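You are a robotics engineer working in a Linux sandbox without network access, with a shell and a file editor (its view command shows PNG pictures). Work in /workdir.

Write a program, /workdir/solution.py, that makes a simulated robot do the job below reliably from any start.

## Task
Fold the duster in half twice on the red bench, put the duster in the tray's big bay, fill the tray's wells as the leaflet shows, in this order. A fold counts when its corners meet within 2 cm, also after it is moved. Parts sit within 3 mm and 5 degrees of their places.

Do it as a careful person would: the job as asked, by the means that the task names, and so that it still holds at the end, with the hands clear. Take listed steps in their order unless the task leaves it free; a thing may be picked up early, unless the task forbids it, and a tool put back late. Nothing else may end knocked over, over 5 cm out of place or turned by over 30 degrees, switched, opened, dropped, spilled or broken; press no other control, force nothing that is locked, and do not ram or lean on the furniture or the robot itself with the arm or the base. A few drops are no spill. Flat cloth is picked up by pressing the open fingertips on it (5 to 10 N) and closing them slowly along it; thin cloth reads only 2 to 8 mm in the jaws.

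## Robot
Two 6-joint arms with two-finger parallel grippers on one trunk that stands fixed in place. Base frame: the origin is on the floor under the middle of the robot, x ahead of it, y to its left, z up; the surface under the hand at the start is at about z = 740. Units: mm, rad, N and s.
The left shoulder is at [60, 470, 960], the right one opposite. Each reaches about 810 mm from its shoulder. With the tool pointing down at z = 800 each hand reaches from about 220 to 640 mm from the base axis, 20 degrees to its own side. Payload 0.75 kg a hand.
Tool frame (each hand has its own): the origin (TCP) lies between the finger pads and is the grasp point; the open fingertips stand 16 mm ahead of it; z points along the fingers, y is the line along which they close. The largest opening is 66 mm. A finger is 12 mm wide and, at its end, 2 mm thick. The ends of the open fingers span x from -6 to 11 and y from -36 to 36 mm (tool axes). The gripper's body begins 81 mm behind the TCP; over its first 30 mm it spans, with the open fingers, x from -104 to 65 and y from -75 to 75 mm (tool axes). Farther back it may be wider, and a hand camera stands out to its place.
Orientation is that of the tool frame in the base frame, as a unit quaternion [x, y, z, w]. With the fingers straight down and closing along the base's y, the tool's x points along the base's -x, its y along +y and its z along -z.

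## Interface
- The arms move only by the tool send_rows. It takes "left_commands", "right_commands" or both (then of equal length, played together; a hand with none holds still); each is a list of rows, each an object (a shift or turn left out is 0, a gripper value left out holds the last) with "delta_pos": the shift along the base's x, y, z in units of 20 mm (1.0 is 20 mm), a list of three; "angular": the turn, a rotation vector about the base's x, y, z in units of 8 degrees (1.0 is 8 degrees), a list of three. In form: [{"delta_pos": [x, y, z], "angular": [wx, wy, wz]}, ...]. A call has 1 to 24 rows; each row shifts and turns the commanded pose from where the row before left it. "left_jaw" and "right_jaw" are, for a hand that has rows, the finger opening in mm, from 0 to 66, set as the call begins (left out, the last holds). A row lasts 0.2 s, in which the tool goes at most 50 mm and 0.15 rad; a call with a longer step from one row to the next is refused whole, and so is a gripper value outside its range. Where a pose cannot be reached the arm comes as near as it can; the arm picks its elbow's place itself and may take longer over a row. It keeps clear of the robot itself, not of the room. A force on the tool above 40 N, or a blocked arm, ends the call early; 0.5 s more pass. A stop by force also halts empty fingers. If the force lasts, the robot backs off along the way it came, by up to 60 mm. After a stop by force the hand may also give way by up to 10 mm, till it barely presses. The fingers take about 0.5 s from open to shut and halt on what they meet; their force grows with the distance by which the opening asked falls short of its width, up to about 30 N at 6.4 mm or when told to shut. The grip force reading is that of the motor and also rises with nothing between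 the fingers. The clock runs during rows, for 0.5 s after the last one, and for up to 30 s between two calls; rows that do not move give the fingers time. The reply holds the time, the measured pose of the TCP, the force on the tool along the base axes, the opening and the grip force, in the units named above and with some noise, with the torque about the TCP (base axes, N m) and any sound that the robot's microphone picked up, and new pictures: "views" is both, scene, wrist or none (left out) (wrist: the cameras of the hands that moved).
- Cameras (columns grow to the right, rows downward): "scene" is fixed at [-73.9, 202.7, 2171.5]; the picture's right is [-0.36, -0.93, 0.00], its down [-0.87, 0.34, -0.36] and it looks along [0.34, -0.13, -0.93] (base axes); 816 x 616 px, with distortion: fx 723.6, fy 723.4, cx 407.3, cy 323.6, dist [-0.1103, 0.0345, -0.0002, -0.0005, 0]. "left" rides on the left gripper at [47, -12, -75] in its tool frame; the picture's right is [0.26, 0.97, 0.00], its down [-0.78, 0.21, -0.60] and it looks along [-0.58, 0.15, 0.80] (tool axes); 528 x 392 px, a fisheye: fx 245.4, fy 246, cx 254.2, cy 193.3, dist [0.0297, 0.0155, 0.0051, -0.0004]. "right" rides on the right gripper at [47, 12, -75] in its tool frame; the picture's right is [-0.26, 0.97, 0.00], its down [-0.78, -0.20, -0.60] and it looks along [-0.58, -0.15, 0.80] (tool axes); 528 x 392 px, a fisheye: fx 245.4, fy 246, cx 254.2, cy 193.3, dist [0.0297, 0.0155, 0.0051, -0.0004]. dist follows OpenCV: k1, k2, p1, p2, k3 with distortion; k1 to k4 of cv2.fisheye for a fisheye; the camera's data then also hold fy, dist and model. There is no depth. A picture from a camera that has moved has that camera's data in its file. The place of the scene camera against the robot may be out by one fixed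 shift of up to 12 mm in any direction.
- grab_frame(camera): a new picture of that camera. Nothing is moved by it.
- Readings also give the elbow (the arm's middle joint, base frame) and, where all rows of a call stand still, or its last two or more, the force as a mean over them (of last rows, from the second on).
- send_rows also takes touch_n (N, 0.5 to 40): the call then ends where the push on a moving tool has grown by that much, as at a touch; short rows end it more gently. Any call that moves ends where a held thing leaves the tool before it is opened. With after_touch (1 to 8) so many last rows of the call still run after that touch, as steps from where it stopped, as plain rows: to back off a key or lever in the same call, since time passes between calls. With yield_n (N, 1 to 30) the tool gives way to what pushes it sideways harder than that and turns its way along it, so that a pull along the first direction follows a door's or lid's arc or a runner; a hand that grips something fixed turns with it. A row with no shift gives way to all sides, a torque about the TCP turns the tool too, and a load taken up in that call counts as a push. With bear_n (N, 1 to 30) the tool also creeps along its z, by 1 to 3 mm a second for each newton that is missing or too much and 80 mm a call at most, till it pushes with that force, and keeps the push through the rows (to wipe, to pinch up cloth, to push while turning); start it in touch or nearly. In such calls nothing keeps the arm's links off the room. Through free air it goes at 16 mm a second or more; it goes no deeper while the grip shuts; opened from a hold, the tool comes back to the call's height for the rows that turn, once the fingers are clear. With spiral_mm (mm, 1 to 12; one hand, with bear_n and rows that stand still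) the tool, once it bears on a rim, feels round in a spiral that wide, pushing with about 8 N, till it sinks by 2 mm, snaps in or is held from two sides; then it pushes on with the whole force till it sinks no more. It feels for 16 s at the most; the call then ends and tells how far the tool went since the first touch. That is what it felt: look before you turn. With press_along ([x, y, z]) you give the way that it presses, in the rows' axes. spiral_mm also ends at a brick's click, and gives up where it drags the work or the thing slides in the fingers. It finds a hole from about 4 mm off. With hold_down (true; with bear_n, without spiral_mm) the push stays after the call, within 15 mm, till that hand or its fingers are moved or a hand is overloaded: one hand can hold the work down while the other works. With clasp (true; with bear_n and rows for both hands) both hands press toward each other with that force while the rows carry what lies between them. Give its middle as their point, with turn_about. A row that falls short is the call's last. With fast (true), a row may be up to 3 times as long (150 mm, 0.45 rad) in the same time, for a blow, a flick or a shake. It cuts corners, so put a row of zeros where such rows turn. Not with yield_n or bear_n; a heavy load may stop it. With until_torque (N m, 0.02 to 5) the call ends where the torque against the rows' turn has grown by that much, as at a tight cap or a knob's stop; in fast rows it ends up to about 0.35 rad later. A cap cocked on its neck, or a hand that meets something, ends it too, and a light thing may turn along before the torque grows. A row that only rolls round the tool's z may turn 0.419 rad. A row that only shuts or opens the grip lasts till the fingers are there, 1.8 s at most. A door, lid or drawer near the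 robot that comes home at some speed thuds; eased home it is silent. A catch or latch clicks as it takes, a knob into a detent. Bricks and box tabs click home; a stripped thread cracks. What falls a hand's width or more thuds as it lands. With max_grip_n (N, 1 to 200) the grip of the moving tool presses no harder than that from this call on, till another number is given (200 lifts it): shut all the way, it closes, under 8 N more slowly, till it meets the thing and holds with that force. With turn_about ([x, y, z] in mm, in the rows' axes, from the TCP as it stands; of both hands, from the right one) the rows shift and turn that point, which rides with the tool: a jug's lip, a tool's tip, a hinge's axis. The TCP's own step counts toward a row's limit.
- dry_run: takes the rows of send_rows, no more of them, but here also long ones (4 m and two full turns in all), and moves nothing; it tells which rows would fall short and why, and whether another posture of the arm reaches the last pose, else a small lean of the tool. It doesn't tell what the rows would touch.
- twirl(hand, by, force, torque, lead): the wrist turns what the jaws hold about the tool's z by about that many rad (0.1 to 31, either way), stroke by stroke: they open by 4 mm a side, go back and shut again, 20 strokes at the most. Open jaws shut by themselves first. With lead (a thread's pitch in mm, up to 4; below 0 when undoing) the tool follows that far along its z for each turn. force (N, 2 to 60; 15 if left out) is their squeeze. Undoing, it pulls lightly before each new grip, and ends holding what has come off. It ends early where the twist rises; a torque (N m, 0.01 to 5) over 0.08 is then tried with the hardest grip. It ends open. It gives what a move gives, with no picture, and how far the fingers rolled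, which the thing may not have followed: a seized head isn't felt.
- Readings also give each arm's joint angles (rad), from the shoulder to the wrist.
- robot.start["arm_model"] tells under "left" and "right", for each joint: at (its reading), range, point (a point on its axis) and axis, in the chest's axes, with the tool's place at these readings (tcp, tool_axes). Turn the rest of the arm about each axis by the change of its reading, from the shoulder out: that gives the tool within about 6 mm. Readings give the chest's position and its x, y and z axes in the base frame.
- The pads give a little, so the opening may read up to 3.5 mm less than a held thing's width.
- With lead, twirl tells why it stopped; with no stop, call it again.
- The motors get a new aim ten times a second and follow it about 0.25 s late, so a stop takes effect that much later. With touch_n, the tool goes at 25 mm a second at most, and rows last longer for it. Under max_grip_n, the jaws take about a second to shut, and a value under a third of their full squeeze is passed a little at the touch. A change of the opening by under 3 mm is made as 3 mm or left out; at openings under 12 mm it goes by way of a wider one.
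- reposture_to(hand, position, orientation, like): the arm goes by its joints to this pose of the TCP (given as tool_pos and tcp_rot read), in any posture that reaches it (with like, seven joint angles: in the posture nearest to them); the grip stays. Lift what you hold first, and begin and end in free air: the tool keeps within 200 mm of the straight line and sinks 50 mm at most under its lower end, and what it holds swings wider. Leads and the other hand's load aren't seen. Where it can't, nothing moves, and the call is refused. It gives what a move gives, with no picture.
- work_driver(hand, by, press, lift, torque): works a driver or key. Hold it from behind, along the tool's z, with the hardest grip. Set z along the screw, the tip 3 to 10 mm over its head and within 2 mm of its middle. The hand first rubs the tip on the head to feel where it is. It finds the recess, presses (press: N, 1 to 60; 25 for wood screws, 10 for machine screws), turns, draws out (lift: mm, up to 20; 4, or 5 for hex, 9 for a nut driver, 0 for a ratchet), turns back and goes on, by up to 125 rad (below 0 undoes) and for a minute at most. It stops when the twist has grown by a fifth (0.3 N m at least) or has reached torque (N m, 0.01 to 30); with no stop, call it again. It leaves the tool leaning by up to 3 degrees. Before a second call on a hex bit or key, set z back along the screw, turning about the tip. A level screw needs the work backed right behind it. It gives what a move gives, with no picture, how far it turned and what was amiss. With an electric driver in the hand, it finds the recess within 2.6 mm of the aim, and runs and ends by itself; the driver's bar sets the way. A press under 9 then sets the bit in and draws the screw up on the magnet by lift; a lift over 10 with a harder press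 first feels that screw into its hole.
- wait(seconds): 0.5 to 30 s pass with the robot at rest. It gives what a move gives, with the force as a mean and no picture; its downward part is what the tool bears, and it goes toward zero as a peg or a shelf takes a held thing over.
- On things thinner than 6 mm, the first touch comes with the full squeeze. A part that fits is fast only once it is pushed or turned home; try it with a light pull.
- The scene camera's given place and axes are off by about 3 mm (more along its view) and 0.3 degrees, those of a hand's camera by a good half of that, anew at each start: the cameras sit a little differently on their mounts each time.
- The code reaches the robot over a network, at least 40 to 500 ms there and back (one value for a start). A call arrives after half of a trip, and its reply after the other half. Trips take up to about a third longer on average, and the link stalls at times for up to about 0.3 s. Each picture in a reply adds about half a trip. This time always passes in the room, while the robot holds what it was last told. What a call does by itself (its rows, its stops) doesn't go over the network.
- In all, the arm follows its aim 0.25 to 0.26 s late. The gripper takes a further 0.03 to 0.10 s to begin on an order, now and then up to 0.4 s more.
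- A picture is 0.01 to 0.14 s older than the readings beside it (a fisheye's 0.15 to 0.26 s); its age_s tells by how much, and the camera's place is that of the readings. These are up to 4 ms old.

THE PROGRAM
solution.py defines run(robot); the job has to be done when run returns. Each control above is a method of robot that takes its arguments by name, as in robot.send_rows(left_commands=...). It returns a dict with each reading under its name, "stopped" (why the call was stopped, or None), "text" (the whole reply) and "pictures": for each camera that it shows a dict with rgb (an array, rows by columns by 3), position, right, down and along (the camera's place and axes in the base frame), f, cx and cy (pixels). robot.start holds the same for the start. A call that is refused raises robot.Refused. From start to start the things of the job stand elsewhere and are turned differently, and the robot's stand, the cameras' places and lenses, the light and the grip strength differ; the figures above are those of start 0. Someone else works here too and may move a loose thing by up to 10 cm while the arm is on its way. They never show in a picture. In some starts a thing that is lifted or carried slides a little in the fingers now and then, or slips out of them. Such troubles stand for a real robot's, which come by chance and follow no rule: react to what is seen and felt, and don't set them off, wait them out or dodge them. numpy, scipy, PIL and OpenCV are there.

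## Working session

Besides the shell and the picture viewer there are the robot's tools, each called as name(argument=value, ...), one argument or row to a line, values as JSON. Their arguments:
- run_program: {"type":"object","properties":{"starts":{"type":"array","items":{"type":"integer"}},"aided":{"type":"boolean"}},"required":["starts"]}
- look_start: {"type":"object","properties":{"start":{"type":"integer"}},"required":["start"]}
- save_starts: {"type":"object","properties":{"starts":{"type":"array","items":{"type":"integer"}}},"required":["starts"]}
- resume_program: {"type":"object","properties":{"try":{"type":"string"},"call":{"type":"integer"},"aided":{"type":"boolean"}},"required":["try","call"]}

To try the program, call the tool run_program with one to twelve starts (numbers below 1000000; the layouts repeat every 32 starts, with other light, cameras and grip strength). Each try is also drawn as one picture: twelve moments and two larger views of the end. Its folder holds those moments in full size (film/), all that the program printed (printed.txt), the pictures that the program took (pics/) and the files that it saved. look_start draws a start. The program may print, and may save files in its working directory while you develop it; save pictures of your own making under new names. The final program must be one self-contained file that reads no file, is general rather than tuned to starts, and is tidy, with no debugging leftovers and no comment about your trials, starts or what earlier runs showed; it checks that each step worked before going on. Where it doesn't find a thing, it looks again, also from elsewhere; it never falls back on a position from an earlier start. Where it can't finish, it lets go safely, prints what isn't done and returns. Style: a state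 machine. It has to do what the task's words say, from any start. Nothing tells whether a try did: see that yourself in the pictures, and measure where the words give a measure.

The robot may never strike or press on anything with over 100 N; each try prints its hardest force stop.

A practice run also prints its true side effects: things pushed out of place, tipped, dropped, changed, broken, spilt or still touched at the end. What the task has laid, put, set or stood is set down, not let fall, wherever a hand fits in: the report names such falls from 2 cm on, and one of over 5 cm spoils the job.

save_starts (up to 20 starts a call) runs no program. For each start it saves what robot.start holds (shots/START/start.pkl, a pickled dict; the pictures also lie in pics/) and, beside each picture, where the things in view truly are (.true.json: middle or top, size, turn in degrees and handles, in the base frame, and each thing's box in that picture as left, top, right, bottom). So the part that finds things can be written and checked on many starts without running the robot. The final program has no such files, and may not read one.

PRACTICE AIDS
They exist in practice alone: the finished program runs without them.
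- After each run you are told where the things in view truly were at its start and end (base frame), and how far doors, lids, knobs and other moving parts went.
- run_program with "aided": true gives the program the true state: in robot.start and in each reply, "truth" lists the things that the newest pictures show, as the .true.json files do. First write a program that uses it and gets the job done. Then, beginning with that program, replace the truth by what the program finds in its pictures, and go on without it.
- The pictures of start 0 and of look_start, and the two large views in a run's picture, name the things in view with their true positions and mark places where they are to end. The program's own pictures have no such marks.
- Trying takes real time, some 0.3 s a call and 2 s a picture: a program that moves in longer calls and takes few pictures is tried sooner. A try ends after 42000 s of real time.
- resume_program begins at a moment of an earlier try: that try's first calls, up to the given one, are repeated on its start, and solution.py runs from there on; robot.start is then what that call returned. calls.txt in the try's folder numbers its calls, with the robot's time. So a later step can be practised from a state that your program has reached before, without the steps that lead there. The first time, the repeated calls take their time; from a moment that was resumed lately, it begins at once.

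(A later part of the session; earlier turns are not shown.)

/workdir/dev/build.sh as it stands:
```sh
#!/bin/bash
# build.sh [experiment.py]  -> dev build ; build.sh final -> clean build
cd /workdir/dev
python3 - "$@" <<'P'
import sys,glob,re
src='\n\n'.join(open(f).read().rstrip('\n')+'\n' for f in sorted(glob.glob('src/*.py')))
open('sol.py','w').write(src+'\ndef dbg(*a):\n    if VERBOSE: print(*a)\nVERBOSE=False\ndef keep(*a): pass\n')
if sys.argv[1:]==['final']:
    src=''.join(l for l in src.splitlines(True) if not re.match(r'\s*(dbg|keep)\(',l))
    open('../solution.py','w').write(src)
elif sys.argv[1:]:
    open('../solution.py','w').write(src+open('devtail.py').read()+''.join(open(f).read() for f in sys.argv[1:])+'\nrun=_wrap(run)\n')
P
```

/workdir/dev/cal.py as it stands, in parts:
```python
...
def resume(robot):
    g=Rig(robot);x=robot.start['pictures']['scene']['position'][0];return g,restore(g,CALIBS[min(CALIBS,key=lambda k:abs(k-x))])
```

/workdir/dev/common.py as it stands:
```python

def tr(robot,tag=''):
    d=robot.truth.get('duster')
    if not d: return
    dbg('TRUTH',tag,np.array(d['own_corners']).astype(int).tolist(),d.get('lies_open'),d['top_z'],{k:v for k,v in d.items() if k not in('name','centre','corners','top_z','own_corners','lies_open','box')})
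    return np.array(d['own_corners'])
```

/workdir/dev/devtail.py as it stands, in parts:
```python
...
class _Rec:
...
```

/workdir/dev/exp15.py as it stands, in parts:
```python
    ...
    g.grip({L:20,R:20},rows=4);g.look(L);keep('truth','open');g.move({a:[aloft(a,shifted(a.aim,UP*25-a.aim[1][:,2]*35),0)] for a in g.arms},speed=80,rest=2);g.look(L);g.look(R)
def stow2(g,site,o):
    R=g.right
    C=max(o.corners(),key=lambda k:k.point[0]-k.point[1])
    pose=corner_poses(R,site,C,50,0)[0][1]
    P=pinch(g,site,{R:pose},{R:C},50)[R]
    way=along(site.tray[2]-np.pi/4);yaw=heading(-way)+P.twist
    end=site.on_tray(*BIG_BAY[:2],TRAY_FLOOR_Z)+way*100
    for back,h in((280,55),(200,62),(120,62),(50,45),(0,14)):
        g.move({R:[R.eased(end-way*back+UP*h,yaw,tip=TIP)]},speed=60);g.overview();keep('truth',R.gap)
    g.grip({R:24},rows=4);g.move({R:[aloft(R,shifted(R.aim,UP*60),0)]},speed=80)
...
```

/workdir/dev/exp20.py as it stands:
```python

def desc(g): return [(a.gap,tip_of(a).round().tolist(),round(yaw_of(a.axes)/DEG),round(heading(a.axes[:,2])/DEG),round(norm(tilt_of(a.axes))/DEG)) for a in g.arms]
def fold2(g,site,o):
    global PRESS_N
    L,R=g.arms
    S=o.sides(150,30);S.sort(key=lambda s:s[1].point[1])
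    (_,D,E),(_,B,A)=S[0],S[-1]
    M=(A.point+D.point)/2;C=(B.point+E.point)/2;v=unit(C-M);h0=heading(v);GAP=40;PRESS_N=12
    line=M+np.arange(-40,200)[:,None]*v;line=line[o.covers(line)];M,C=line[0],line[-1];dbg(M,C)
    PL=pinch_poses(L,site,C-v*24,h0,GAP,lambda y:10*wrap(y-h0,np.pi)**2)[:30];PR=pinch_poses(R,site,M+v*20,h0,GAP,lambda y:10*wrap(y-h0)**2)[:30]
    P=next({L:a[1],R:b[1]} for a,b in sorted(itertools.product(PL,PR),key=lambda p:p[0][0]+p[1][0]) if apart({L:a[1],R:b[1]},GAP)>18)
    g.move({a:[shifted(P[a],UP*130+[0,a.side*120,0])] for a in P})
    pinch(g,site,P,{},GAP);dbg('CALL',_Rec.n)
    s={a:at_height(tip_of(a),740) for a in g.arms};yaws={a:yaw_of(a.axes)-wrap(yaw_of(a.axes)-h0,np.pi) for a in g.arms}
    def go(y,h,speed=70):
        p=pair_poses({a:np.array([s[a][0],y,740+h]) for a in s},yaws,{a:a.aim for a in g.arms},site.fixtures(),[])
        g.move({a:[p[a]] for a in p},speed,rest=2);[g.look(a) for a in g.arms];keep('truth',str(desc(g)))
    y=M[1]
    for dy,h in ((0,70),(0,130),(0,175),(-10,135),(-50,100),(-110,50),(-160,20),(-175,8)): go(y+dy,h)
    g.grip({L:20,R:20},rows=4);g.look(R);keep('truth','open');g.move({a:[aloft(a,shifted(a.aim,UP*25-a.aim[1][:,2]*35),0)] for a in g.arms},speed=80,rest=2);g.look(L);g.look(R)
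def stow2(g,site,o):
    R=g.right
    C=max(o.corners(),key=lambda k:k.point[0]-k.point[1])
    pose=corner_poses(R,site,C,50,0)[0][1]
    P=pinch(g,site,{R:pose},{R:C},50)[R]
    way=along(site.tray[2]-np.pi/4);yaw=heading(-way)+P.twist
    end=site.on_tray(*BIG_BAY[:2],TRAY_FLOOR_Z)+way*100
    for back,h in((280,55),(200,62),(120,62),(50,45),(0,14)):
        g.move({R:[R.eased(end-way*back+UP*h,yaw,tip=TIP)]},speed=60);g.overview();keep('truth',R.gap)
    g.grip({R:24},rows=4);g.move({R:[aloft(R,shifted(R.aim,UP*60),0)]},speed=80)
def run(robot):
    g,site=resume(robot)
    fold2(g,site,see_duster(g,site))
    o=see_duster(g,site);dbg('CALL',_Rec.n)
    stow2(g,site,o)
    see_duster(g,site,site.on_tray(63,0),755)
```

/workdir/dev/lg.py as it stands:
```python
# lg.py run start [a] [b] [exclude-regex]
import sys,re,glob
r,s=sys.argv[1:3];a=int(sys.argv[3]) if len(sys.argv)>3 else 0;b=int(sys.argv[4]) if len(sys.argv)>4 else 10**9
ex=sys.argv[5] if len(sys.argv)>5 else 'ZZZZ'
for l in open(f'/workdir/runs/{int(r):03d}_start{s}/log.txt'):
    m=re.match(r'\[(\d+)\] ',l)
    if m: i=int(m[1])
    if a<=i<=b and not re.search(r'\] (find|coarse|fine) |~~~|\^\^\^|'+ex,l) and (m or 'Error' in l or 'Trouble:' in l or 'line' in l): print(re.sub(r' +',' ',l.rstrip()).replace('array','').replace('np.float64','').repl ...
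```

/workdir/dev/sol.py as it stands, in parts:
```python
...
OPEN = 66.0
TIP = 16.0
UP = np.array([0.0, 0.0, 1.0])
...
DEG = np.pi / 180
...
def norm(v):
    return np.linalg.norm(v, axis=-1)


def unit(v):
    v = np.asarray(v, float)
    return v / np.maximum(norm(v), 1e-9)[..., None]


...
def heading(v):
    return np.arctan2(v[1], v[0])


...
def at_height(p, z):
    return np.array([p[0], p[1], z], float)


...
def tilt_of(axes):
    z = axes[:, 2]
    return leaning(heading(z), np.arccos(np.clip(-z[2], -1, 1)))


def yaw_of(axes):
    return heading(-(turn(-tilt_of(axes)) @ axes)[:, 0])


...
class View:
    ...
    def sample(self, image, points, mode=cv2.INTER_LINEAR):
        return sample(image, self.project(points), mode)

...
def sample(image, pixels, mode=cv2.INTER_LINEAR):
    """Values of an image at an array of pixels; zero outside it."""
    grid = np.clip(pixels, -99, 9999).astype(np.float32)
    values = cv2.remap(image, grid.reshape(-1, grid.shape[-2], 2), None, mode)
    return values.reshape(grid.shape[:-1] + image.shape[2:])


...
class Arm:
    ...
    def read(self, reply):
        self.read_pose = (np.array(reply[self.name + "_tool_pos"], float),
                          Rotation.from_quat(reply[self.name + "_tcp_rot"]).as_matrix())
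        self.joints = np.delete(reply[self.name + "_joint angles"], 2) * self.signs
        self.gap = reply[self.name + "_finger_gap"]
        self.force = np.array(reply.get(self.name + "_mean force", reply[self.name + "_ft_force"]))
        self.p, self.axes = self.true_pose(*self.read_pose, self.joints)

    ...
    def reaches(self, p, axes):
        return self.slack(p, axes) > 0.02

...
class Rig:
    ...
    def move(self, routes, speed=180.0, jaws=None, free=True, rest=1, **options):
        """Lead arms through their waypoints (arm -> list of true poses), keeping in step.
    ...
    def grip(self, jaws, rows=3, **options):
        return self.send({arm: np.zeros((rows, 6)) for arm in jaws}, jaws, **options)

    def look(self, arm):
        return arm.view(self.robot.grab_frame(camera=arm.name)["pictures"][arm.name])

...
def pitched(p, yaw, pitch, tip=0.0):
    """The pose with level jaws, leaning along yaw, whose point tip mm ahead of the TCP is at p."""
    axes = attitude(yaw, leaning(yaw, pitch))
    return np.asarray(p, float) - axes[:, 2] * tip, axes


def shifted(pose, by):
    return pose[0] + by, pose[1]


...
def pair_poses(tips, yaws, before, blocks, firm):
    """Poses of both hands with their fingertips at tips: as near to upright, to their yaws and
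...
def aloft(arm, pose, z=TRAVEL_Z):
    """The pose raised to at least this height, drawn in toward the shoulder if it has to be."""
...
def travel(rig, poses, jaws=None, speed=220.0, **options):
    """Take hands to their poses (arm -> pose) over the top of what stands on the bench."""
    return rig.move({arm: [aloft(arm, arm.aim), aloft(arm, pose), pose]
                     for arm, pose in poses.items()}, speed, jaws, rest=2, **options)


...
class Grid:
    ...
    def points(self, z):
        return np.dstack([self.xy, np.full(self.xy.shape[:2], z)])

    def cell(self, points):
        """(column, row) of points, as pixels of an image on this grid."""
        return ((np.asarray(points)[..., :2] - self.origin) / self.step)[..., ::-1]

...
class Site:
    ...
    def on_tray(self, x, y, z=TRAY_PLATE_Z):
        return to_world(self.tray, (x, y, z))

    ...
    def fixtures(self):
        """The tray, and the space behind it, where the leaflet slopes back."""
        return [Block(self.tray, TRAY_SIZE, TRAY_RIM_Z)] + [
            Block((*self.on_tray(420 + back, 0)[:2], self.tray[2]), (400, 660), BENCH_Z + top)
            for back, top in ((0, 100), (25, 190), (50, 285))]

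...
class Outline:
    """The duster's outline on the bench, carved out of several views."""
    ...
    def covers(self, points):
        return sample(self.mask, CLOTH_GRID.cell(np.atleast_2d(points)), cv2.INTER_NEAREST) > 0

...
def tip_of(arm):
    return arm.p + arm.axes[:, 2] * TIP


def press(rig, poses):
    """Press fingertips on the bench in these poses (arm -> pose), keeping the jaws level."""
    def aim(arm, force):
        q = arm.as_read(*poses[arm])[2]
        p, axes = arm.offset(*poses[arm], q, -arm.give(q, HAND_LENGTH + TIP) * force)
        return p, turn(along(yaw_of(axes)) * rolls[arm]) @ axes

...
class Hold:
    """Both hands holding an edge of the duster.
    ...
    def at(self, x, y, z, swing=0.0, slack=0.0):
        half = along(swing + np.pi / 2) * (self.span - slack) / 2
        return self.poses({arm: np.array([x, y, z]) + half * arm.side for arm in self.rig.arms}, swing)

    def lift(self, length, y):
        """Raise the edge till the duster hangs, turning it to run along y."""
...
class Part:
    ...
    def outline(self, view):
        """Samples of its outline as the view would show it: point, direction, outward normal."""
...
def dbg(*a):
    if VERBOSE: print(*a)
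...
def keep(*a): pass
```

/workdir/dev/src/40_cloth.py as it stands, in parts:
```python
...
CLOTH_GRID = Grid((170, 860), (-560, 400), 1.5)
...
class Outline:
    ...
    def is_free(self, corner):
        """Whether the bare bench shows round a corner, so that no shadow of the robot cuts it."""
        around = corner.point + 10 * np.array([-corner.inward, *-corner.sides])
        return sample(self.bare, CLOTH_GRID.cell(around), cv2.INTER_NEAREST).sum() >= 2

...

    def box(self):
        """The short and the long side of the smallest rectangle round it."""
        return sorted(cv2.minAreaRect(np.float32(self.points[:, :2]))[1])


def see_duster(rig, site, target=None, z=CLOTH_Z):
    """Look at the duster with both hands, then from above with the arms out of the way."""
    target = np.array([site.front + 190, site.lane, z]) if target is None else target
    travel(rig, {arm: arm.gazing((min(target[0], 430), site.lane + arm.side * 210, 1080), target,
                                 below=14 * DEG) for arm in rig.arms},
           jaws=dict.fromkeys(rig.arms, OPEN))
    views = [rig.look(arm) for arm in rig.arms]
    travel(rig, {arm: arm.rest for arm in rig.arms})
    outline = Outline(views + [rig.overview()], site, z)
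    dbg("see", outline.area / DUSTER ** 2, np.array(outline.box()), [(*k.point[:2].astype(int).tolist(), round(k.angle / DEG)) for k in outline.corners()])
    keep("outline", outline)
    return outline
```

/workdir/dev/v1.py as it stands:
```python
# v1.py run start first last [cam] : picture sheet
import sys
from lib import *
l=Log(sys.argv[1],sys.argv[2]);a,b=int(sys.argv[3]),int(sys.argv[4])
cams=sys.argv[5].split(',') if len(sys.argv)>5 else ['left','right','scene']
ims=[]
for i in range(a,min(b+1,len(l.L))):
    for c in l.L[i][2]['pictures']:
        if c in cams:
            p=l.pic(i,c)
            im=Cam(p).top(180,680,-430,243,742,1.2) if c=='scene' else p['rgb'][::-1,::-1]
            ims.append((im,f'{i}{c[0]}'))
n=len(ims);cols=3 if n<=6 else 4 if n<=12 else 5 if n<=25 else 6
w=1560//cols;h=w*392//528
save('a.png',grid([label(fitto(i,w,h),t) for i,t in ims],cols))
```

View /workdir/tmp/a.png

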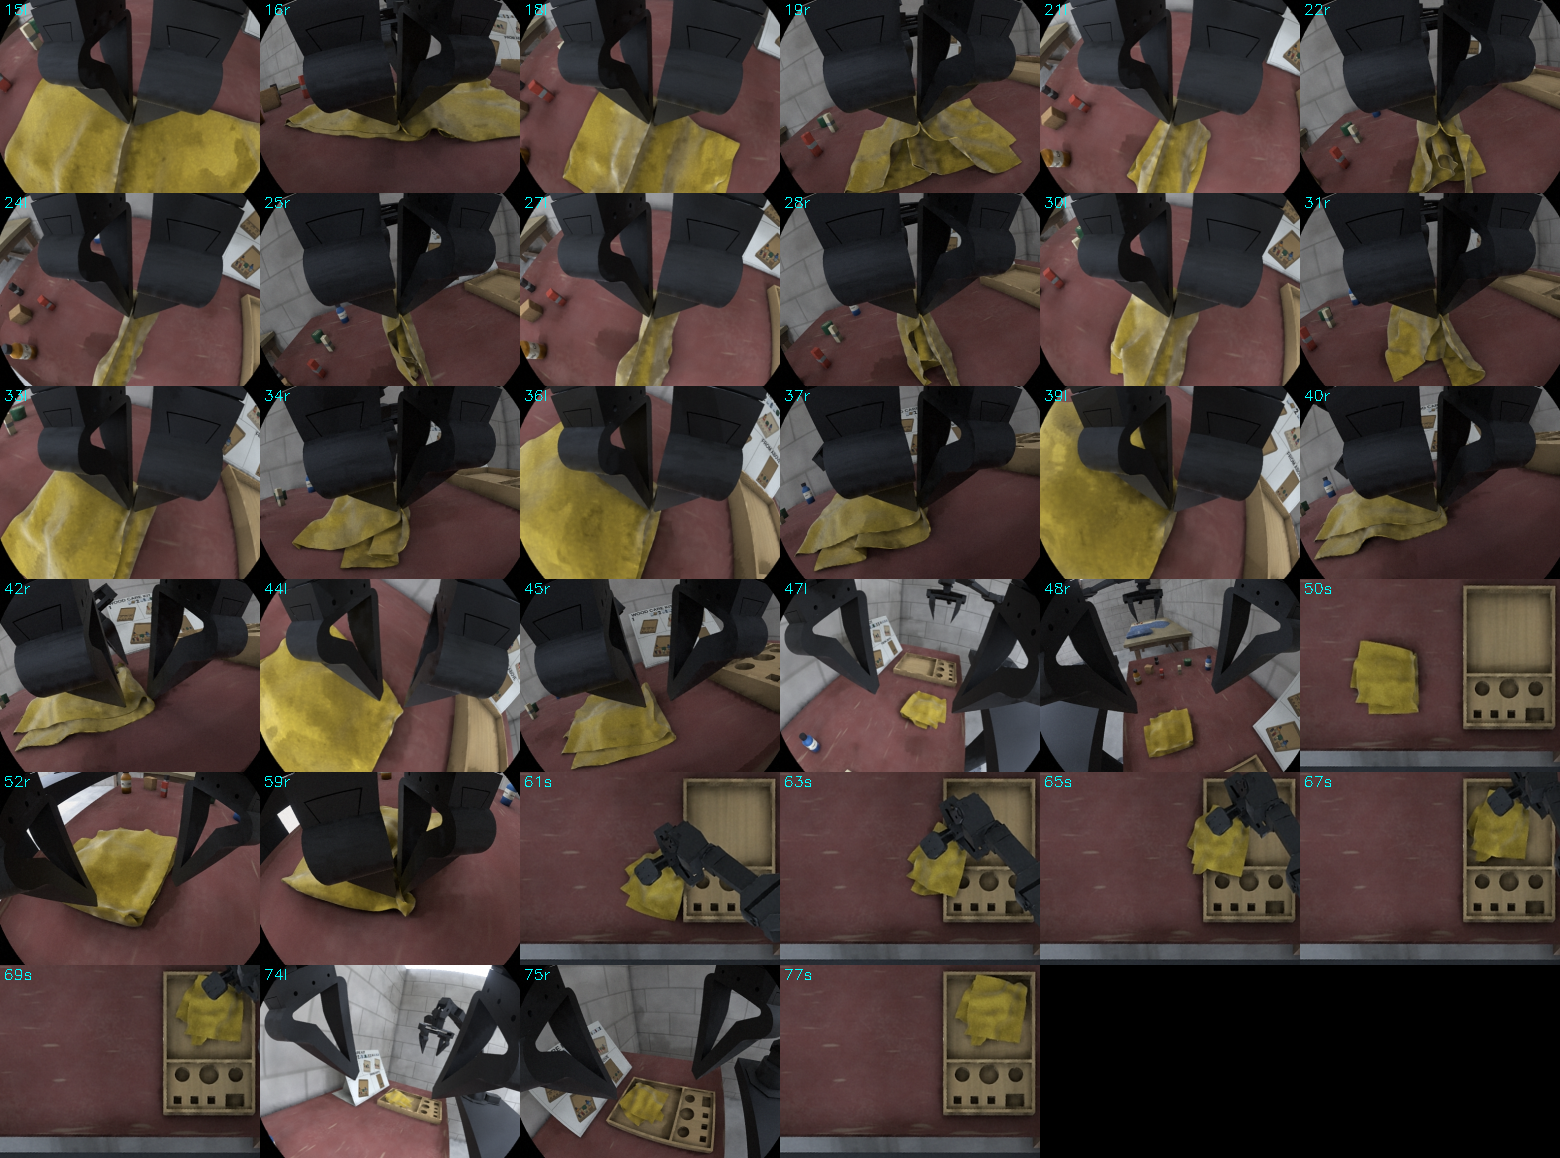

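```bash
cd /workdir/dev; cat > exp21.py <<'E'

def run(robot):
    global PRESS_N
    g,site=resume(robot);L,R=g.arms;a=L
    def C(): return np.array(robot.truth['duster']['own_corners'])
    M=np.array([339,107,742.])
    travel(g,{a:pitched(M+[15,0,60],0,0,TIP),R:R.rest},jaws={a:66})
    for (IN,F,gap,pit) in VARS:
        o=Outline([g.look(a)],site);c0=C();M[1]=c0[:,1].mean()
        line=M+np.arange(-40,60)[:,None]*[1,0,0];M=line[o.covers(line)][0]
        pose=pitched([M[0]+IN,M[1],741],0,pit*DEG,TIP)
        g.move({a:[shifted(pose,UP*18)]},jaws={a:gap})
        PRESS_N=F;press(g,{a:pose})
        f=a.force.round();p0=a.p;g.grip({a:0},rows=6,max_grip_n=40);g1=a.gap;p1=a.p
        g.move({a:[shifted(pose,UP*3)]},speed=40,rest=2);g.look(a);c1=C();g2=a.gap
        g.move({a:[shifted(pose,UP*50)]},speed=60);g.look(a);c2=C()
        dbg(IN,F,gap,pit,f,p1-p0,g1,g2,a.gap,'\n[99] ',(c1-c0).astype(int).tolist(),(c2-c0).astype(int).tolist(),norm(c0[[0,2]]-c0[[1,3]]),norm(c2[[0,2]]-c2[[1,3]]))
        g.move({a:[shifted(pose,UP*6)]},speed=60);g.move({a:[shifted(pose,-UP*3)]},speed=60,free=False);g.grip({a:gap+2},rows=5)
        g.move({a:[shifted(pose,UP*60)]},speed=60);g.grip({a:66})
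VARS=((14,9,40,0),(6,9,40,0),(14,15,40,0),(25,9,50,0),(14,9,30,0),(14,9,40,10))
E
./build.sh common.py cal.py exp21.py
```

```text
(no output)
```

resume_program(
  try="024_start26",
  call=210,
  aided=true,
)

```text
start 26: the program ran to its end; ended at 568 s after 89 calls; force stops 0; side effects: none; picture: runs/035_start26/film.png
truly, at the start (base frame, mm): duster middle [457.0, 16.0, 755.0], its own corners [[454.0, 121.0, 741.0], [462.0, 9.0, 741.0], [518.0, -122.0, 744.0], [423.0, 57.0, 741.0]], 24% lying open; red bench top [590.0, 0.0, 740.0], turned -90.0 degrees; tray's big bay top [531.0, -305.0, 748.0], turned -90.0 degrees; oil bottle middle [310.0, 277.0, 785.0], turned -172.0 degrees; beeswax tin middle [637.0, 425.0, 758.0], turned -25.0 degrees; soap bottle middle [734.0, 329.0, 785.0], turned 58.0 degrees; red filler stick middle [385.0, 264.0, 768.0], turned -122.0 degrees; cream filler stick middle [552.0, 263.0, 768.0], turned -63.0 degrees; cork rubber middle [392.0, 422.0, 765.0], turned -34.0 degrees; wooden kit tray middle [468.0, -305.0, 756.0], turned -90.0 degrees
truly, at the end (base frame, mm): duster middle [369.0, 132.0, 745.0], its own corners [[276.0, 239.0, 741.0], [283.0, 227.0, 744.0], [270.0, 39.0, 744.0], [285.0, 19.0, 741.0]], 43% lying open; red bench top [590.0, 0.0, 740.0], turned -90.0 degrees; tray's big bay top [531.0, -305.0, 748.0], turned -90.0 degrees; oil bottle middle [320.0, 342.0, 785.0], turned -159.0 degrees; beeswax tin middle [637.0, 425.0, 758.0], turned -25.0 degrees; soap bottle middle [734.0, 329.0, 785.0], turned 58.0 degrees; black filler stick middle [449.0, 508.0, 768.0], turned 47.0 degrees; red filler stick middle [457.0, 343.0, 768.0], turned -109.0 degrees; cream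 filler stick middle [558.0, 343.0, 768.0], turned -13.0 degrees; cork rubber middle [392.0, 422.0, 765.0], turned -34.0 degrees; wooden kit tray middle [468.0, -305.0, 756.0], turned -90.0 degrees
```

```bash
cd /workdir/dev; python3 lg.py 35 26 0 999 'press '; python3 v1.py 35 26 2 199
```

```text
[9] 14 9 40 0 [-4. 4. 10.] [ 1.3 -1.5 0.2] 2.10 2.10 2.10
[99] [[-4,-8,0],[-8,-14,2],[-13,15,-4],[-1,4,0]] [[-4,-8,0],[-16,-21,0],[-27,31,-4],[-1,4,0]] [4.6 7.7] [20.3 40.5]
[26] 6 9 40 0 [-4. 4. 8.] [ 0.1 1.3 -0. ] 2.90 2.70 2.70
[99] [[-26,-16,0],[-23,-21,-1],[-10,21,1],[-8,11,0]] [[-42,-31,0],[-37,-37,0],[-19,40,-2],[-20,24,0]] [21.8 45.1] [25.2 58.1]
[42] 14 15 40 0 [-1. 2. 17.] [ 0.6 -1.3 0. ] 9.90 9.90 9.70
[99] [[-3,-8,0],[-3,-6,1],[-8,20,-2],[-11,14,0]] [[-4,-7,0],[-7,-15,-1],[-11,33,-2],[-18,26,0]] [23.4 54.3] [31.8 57.6]
[56] 25 9 50 0 [-0. -1. 13.] [ 1.1 1. -0. ] 4.20 3.40 3.40
[99] [[-12,-23,0],[-8,-21,0],[-6,25,-1],[-9,23,0]] [[-19,-40,0],[-14,-39,-1],[-4,36,-1],[-9,32,0]] [28. 55.1] [26.1 56.5]
[69] 14 9 30 0 [-2. 4. 11.] [ 0.7 -1.1 -0.2] 3.80 3.60 3.60
[99] [[-6,-10,0],[-3,-10,0],[-1,-4,1],[0,-2,0]] [[-11,-25,0],[-7,-25,0],[-2,9,-2],[-2,10,0]] [16.3 38.1] [17. 37.2]
[82] 14 9 40 10 [-4. 6. 12.] [-0. -0.5 0. ] 3.10 3.10 3.10
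[99] [[-4,-19,0],[-5,-12,0],[-3,3,0],[-5,9,0]] [[-6,-22,0],[-6,-19,0],[-3,1,1],[-5,8,0]] [16.8 36.7] [14.2 29.7]
```

View /workdir/tmp/a.png

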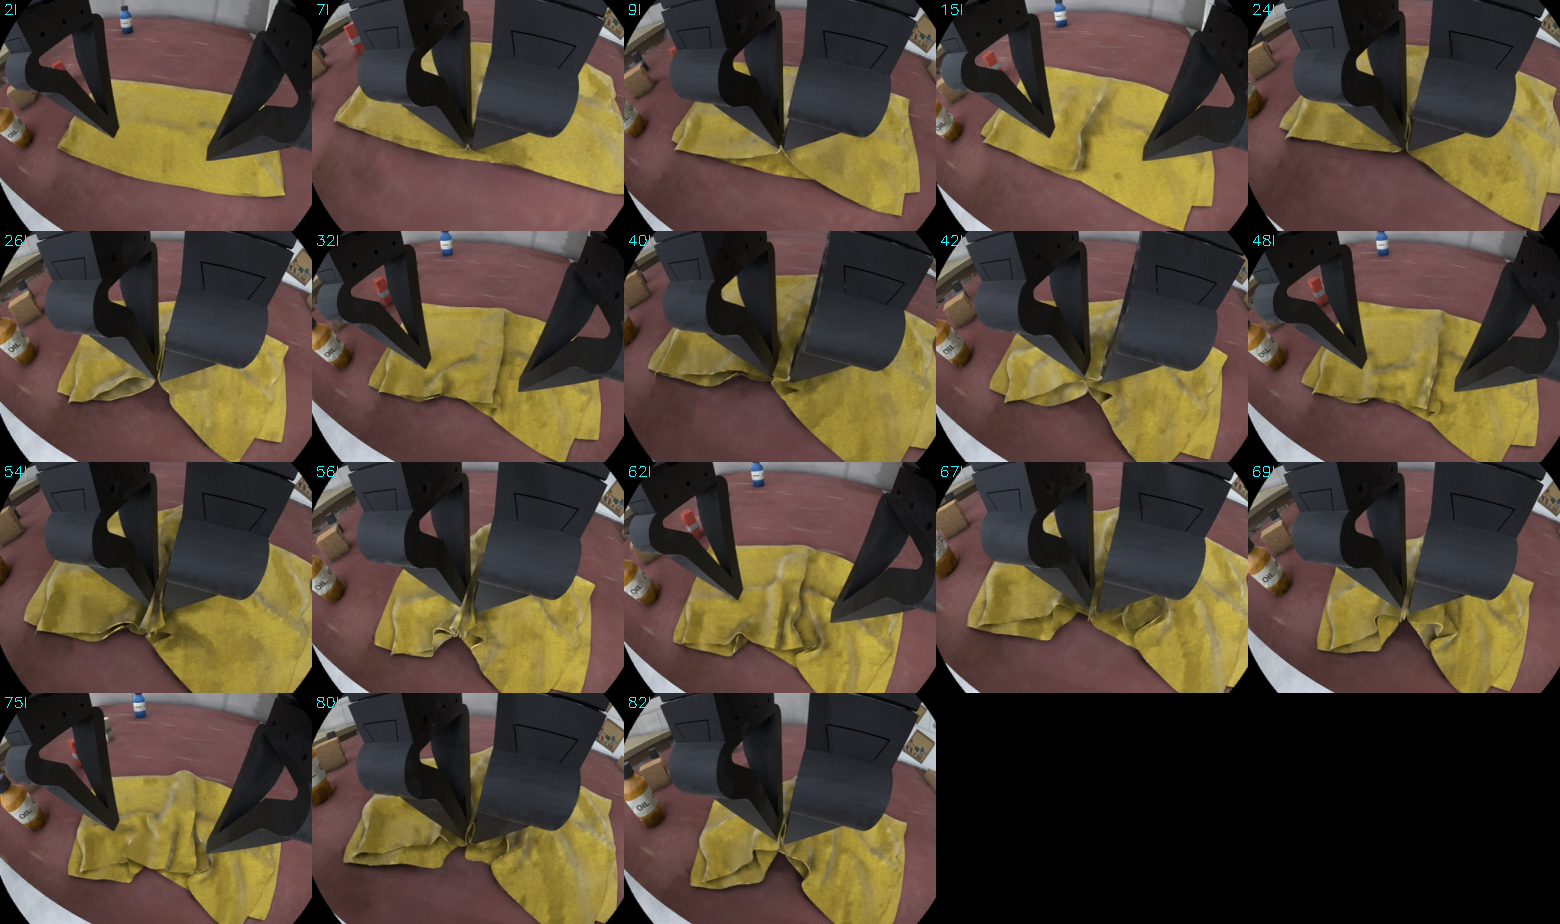

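```bash
cd /workdir/dev; python3 - <<'E'
s=open('src/40_cloth.py').read()
s=s.replace('''    def box(self):
        """The short and the long side of the smallest rectangle round it."""
        return sorted(cv2.minAreaRect(np.float32(self.points[:, :2]))[1])
''','''    def crossing(self, point, inward, within):
        """Where a line through a point enters the outline from the bare bench, or None."""
        line = point + np.arange(-within, within, 0.5)[:, None] * inward
        inside = sample(self.mask.astype(np.float32), CLOTH_GRID.cell(line)) > 0.5
        entries = line[1:][inside[1:] & ~inside[:-1]]
        return next((entry for entry in entries if self.shows_bench(entry - inward * 6)[0]), None)

    def shows_bench(self, points):
        return sample(self.bare, CLOTH_GRID.cell(np.atleast_2d(points)), cv2.INTER_NEAREST) > 0

    def box(self):
        """The short and the long side of the smallest rectangle round it."""
        return sorted(cv2.minAreaRect(np.float32(self.points[:, :2]))[1])

    def frame(self):
        """The four corners in which its sides would meet if no corner were turned over:
        near left, near right, far right and far left."""
        box = np.c_[cv2.boxPoints(cv2.minAreaRect(np.float32(self.points[:, :2]))), [self.middle[2]] * 4]
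        box = box[np.argsort([heading(corner - box.mean(0)) for corner in box])]
        box = np.roll(box, -np.argmin(unit(np.roll(box, -1, 0) - box)[:, 1]), 0)
        corners = []
        for i, corner in enumerate(box):
            normals, levels = [], []
            for neighbour in (box[i - 1], box[(i + 1) % 4]):
                marks = corner + np.arange(25, 95, 4)[:, None] * unit(neighbour - corner)
                run = self.points[norm(self.points - marks[:, None]).argmin(1), :2]
                dx, dy, x, y = cv2.fitLine(np.float32(run), cv2.DIST_HUBER, 0, 0.01, 0.01)[:, 0]
                normals.append((dy, -dx))
                levels.append(dy * x - dx * y)
            corners.append(at_height(np.linalg.lstsq(normals, levels, rcond=None)[0], corner[2]))
        return np.array(corners)
''')
s=s.replace("return sample(self.bare, CLOTH_GRID.cell(around), cv2.INTER_NEAREST).sum() >= 2","return self.shows_bench(around).sum() >= 2")
s=s.replace('''    keep("outline", outline)
    return outline''','''    dbg("   frame", outline.frame()[:, :2].round().tolist())
    keep("outline", outline)
    return outline''')
open('src/40_cloth.py','w').write(s)
s=open('exp15.py').read()
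b=s.index('def stow2');c=s.index('def run')
s='''
def desc(g): return [(a.gap,tip_of(a).round().tolist(),round(yaw_of(a.axes)/DEG),round(heading(a.axes[:,2])/DEG),round(norm(tilt_of(a.axes))/DEG)) for a in g.arms]
def pinch_edge(g,site,spots,gap,lift=20):
    "spots: arm -> (point, inward, inset, yaw, pitch)"
    P={a:pitched(at_height(p+w*i,741),y,t,TIP) for a,(p,w,i,y,t) in spots.items()}
    travel(g,{a:aloft(a,shifted(p,UP*45),0) for a,p in P.items()},jaws=dict.fromkeys(P,OPEN))
    for a,(p,w,*_) in spots.items():
        e=Outline([g.look(a)],site).crossing(p,w,25);dbg('   edge',a.name,None if e is None else e-p)
        if e is not None: P[a]=shifted(P[a],e-p)
    g.move({a:[shifted(p,UP*18)] for a,p in P.items()},jaws=dict.fromkeys(P,gap))
    press(g,P);dbg('   pressed',[(a.p-p[0],a.force.round()) for a,p in P.items()]);[g.look(a) for a in P]
    g.grip(dict.fromkeys(P,0),rows=6,max_grip_n=40)
    g.move({a:[shifted(p,UP*lift)] for a,p in P.items()},speed=50);[g.look(a) for a in P];keep('truth',str(desc(g)))
def least(a,p,yaw,lo=0): return next(t*DEG for t in range(lo,50,3) if a.reaches(*pitched(at_height(p,741),yaw,t*DEG,TIP)))
def letgo(g):
    g.grip(dict.fromkeys(g.arms,20),rows=4);g.move({a:[aloft(a,shifted(a.aim,UP*25-a.aim[1][:,2]*35),0)] for a in g.arms},speed=80,rest=2);[g.look(a) for a in g.arms]
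def fold1(g,site,o):
    L,R=g.arms;F=o.frame();mid={L:F[0]+unit(F[3]-F[0])*(155-EXPO/2),R:F[1]+unit(F[2]-F[1])*(155-EXPO/2)}
    u=unit(mid[L]-mid[R]);mid={a:o.crossing(mid[a],-u*a.side,30) for a in mid}
    pinch_edge(g,site,{a:(mid[a],-u*a.side,16,heading(-u*a.side),least(a,mid[a],heading(-u*a.side))) for a in mid},34)
    hold=Hold(g,site,norm(tip_of(L)-tip_of(R))-2,{a:-a.side*np.pi/2 for a in mid});f=site.front;y=40
    hold.lift(150,y);[g.look(a) for a in mid]
    hold.go(hold.at(f-22,y,740+175),rest=3)
    hold.go(hold.at(f-22,y,740+150),hold.at(f+5,y,740+110),hold.at(f+70,y,740+60),hold.at(440,y,740+30),hold.at(460,y,740+7),speed=70);[g.look(a) for a in mid];keep('truth','laid')
    letgo(g)
def fold2(g,site,o):
    L,R=g.arms;F=o.frame()
    M=(F[0]+F[1])/2;C=(F[2]+F[3])/2;v=unit(C-M);h0=heading(v);M=o.crossing(M,v,30);C=o.crossing(C,-v,30);dbg(M,C)
    sl=(C,-v,18,h0,least(L,C-v*18,h0,-6))
    if SEQ:
        pinch_edge(g,site,{R:(M,v,6,h0,least(R,M+v*6,h0,4))},34,10)
        g.move({R:[pitched(tip_of(R),h0,30*DEG,TIP)]})
        pinch_edge(g,site,{L:sl},34,10)
    else: pinch_edge(g,site,{L:sl,R:(M,v,10,h0,27*DEG)},34)
    s={a:at_height(tip_of(a),740) for a in g.arms};yaws={a:h0 for a in g.arms}
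    def go(y,h,speed=70):
        p=pair_poses({a:np.array([s[a][0],y,740+h]) for a in s},yaws,{a:a.aim for a in g.arms},site.fixtures(),[])
        g.move({a:[p[a]] for a in p},speed,rest=2);g.look(R);keep('truth',str(desc(g)[1]))
    y=M[1]
    for dy,h in ((0,60),(15,130),(50,170),(20,135),(-30,100),(-90,50),(-120,25),(-135,8)): go(y+dy,h)
    letgo(g)
'''+s[b:c]+'''
EXPO=10
def run(robot):
    global SEQ
    g,site=resume(robot);SEQ=robot.start['t']<280
    fold1(g,site,see_duster(g,site))
    o=see_duster(g,site);dbg('CALL',_Rec.n)
    fold2(g,site,o)
    o=see_duster(g,site);dbg('CALL',_Rec.n)
    stow2(g,site,o)
    see_duster(g,site,site.on_tray(63,0),755)
'''
open('exp22.py','w').write(s)
E
./build.sh common.py cal.py exp22.py
```

```text
(no output)
```

resume_program(
  try="014_start1",
  call=128,
  aided=true,
)

```text
start 1: the program ran to its end; ended at 408 s after 104 calls; force stops 0; side effects: none; picture: runs/036_start1/film.png
truly, at the start (base frame, mm): duster middle [446.0, 19.0, 756.0], its own corners [[381.0, 109.0, 741.0], [427.0, 23.0, 740.0], [535.0, -111.0, 741.0], [404.0, 47.0, 755.0]], 25% lying open; red bench top [590.0, 0.0, 740.0], turned -90.0 degrees; tray's big bay top [531.0, -305.0, 748.0], turned -90.0 degrees; oil bottle middle [349.0, 535.0, 785.0], turned -66.0 degrees; beeswax tin middle [296.0, 302.0, 758.0], turned 84.0 degrees; soap bottle middle [503.0, 524.0, 785.0], turned -138.0 degrees; black filler stick middle [569.0, 447.0, 768.0], turned 129.0 degrees; red filler stick middle [766.0, 416.0, 768.0], turned 10.0 degrees; cream filler stick middle [461.0, 318.0, 768.0], turned -81.0 degrees; cork rubber middle [309.0, 435.0, 765.0], turned -19.0 degrees; wooden kit tray middle [468.0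, -305.0, 756.0], turned -90.0 degrees
truly, at the end (base frame, mm): duster middle [555.0, -318.0, 754.0], its own corners [[508.0, -232.0, 755.0], [484.0, -226.0, 749.0], [480.0, -232.0, 749.0], [504.0, -242.0, 748.0]], 26% lying open; red bench top [590.0, 0.0, 740.0], turned -90.0 degrees; tray's big bay top [531.0, -305.0, 748.0], turned -90.0 degrees; oil bottle middle [349.0, 535.0, 785.0], turned -66.0 degrees; beeswax tin middle [296.0, 302.0, 758.0], turned 84.0 degrees; soap bottle middle [503.0, 524.0, 785.0], turned -138.0 degrees; black filler stick middle [569.0, 447.0, 768.0], turned 129.0 degrees; red filler stick middle [766.0, 416.0, 768.0], turned 10.0 degrees; cream filler stick middle [461.0, 318.0, 768.0], turned -81.0 degrees; cork rubber middle [309.0, 435.0, 765.0], turned -19.0 degrees; wooden kit tray middle [468.0, -305.0, 756.0], turned -90.0 degrees
```

```bash
cd /workdir/dev; python3 lg.py 36 1 0 999 'press | go '; python3 v1.py 36 1 5 199
```

```text
[5] see 0.93 [292.7 318.3] [(338,-126,125),(616,-117,85),(609,180,99),(318,179,89)]
[5] frame [[316.0,176.0],[340.0,-139.0],[617.0,-117.0],[606.0,190.0]]
[5] TRUTH [[325,173,742],[597,174,771],[589,-126,742],[349,-133,757]] 0.89 []
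[7] edge left [ 0.1 -1.5 0. ]
[8] edge right [-0.1 1. 0. ]
[11] pressed [(([ 0.8,-1.3,-1.5]),([ 2.,-1.,10.])),(([-0.4,0.2,0.2]),([-4.,-4.,11.]))]
[17] TRUTH [(1.9,[467.0,167.0,755.0],-86,113,0),(1.9,[485.0,-113.0,751.0],94,-132,1)] [[344,175,741],[584,171,770],[571,-129,742],[366,-131,757]] 0.81 []
[25] TRUTH laid [[338,194,743],[312,191,741],[313,-123,748],[343,-109,759]] 0.51 [26. 35.]
[34] see 0.56 [175. 318.] [(306,-116,89),(472,-118,88),(473,194,93),(303,194,100)]
[34] frame [[304.0,198.0],[301.0,-117.0],[476.0,-118.0],[475.0,196.0]]
[34] TRUTH [[337,194,743],[312,191,741],[310,-121,747],[340,-108,758]] 0.53 [25. 34.]
[34] CALL 36
[34] [304.7 40.2 742. ] [472.5 39.5 742. ]
[36] edge right [ 3. -0. 0.]
[38] pressed [(([-1.1,-2. ,0.8]),([-4.,-8.,11.]))]
[42] TRUTH [(66.0,[270.0,489.0,995.0],0,33,0),(1.9,[313.0,37.0,742.0],0,-10,4)] [[328,184,743],[301,176,741],[295,-101,746],[328,-93,759]] 0.51 [28. 36.]
[45] edge left [ 4. -0. 0.]
[47] pressed [(([-0.4,1.3,-1.4]),([ 5.,-6.,14.]))]
[51] TRUTH [(4.1,[456.0,43.0,744.0],0,174,3),(1.9,[313.0,38.0,746.0],0,0,30)] [[331,181,743],[303,174,741],[306,-105,746],[339,-94,759]] 0.48 [29. 37.]
[53] TRUTH (1.9,[312.0,39.0,796.0],-1,-2,26) [[331,163,743],[303,156,741],[307,-86,745],[338,-73,759]] 0.41 [29. 36.]
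[55] TRUTH (1.9,[315.0,56.0,872.0],-2,-2,28) [[335,94,741],[310,84,741],[309,6,741],[338,6,757]] 0.16 [27. 33.]
[57] TRUTH (1.9,[313.0,91.0,918.0],-1,8,27) [[322,97,776],[306,74,778],[299,64,778],[329,57,787]] 0.08 [28. 40. 42. 12. 30. 32.]
[59] TRUTH (1.9,[313.0,60.0,866.0],-1,6,28) [[349,76,741],[325,70,741],[323,55,741],[353,42,751]] 0.08 [25. 33. 36. 15. 41. 34.]
[61] TRUTH (1.9,[313.0,10.0,841.0],-11,31,22) [[345,86,742],[321,66,741],[320,53,741],[346,39,741]] 0.15 [31. 41. 47. 13. 37. 30.]
[63] TRUTH (1.7,[313.0,-50.0,791.0],6,45,23) [[341,75,741],[316,73,741],[318,63,741],[350,29,741]] 0.23 [25. 26. 47. 10. 56. 47.]
[65] TRUTH (1.7,[314.0,-78.0,768.0],1,26,24) [[337,59,741],[311,58,741],[313,48,741],[351,21,741]] 0.26 [26. 26. 40. 10. 54. 47.]
[67] TRUTH (1.7,[313.0,-95.0,748.0],-10,36,24) [[339,46,741],[313,44,741],[315,35,741],[354,9,741]] 0.27 [26. 26. 40. 9. 54. 47.]
[76] see 0.29 [161.4 177.4] [(299,-99,96),(474,-102,95),(477,48,96),(307,47,94)]
[76] frame [[311.0,53.0],[301.0,-106.0],[473.0,-105.0],[482.0,50.0]]
[76] TRUTH [[339,46,741],[313,45,741],[315,35,741],[353,9,741]] 0.28 [26. 26. 40. 10. 54. 46.]
[76] CALL 78
[79] close look right [-1.4 -0.4 0. ] 94
[81] pressed [('r',135,0,([ 0.4,-0.4,0.8]),([ 2.,2.,12.]),(([21.9,0.7]),2))]
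[84] pinched [7.7] ['']
[84] TRUTH pinched [[353,38,741],[327,40,741],[328,30,741],[364,3,741]] 0.25 [26. 26. 37. 10. 52. 45.]
[86] TRUTH 2.60 [[396,-23,741],[375,-7,741],[368,-14,741],[389,-52,740]] 0.23 [26. 29. 30. 10. 47. 43.]
[88] TRUTH 2.60 [[424,-86,742],[402,-73,741],[396,-80,741],[422,-115,740]] 0.23 [26. 29. 29. 9. 47. 44.]
[90] TRUTH 2.40 [[468,-141,741],[445,-129,741],[441,-137,741],[465,-175,749]] 0.24 [26. 27. 35. 9. 51. 46.]
[92] TRUTH 2.60 [[501,-198,768],[478,-194,777],[474,-198,769],[493,-203,749]] 0.24 [25. 27. 21. 10. 33. 28.]
[94] TRUTH 2.60 [[509,-232,754],[485,-226,749],[481,-232,749],[505,-242,748]] 0.25 [25. 28. 12. 7. 26. 26.]
[102] see 0.27 [169.7 173.2] [(457,-367,103),(624,-406,53),(639,-256,93),(478,-219,94)]
[102] frame [[478.0,-217.0],[458.0,-379.0],[628.0,-388.0],[638.0,-252.0]]
[102] TRUTH [[508,-232,755],[484,-226,749],[480,-232,749],[504,-242,748]] 0.26 [25. 29. 13. 7. 26. 26.]
```

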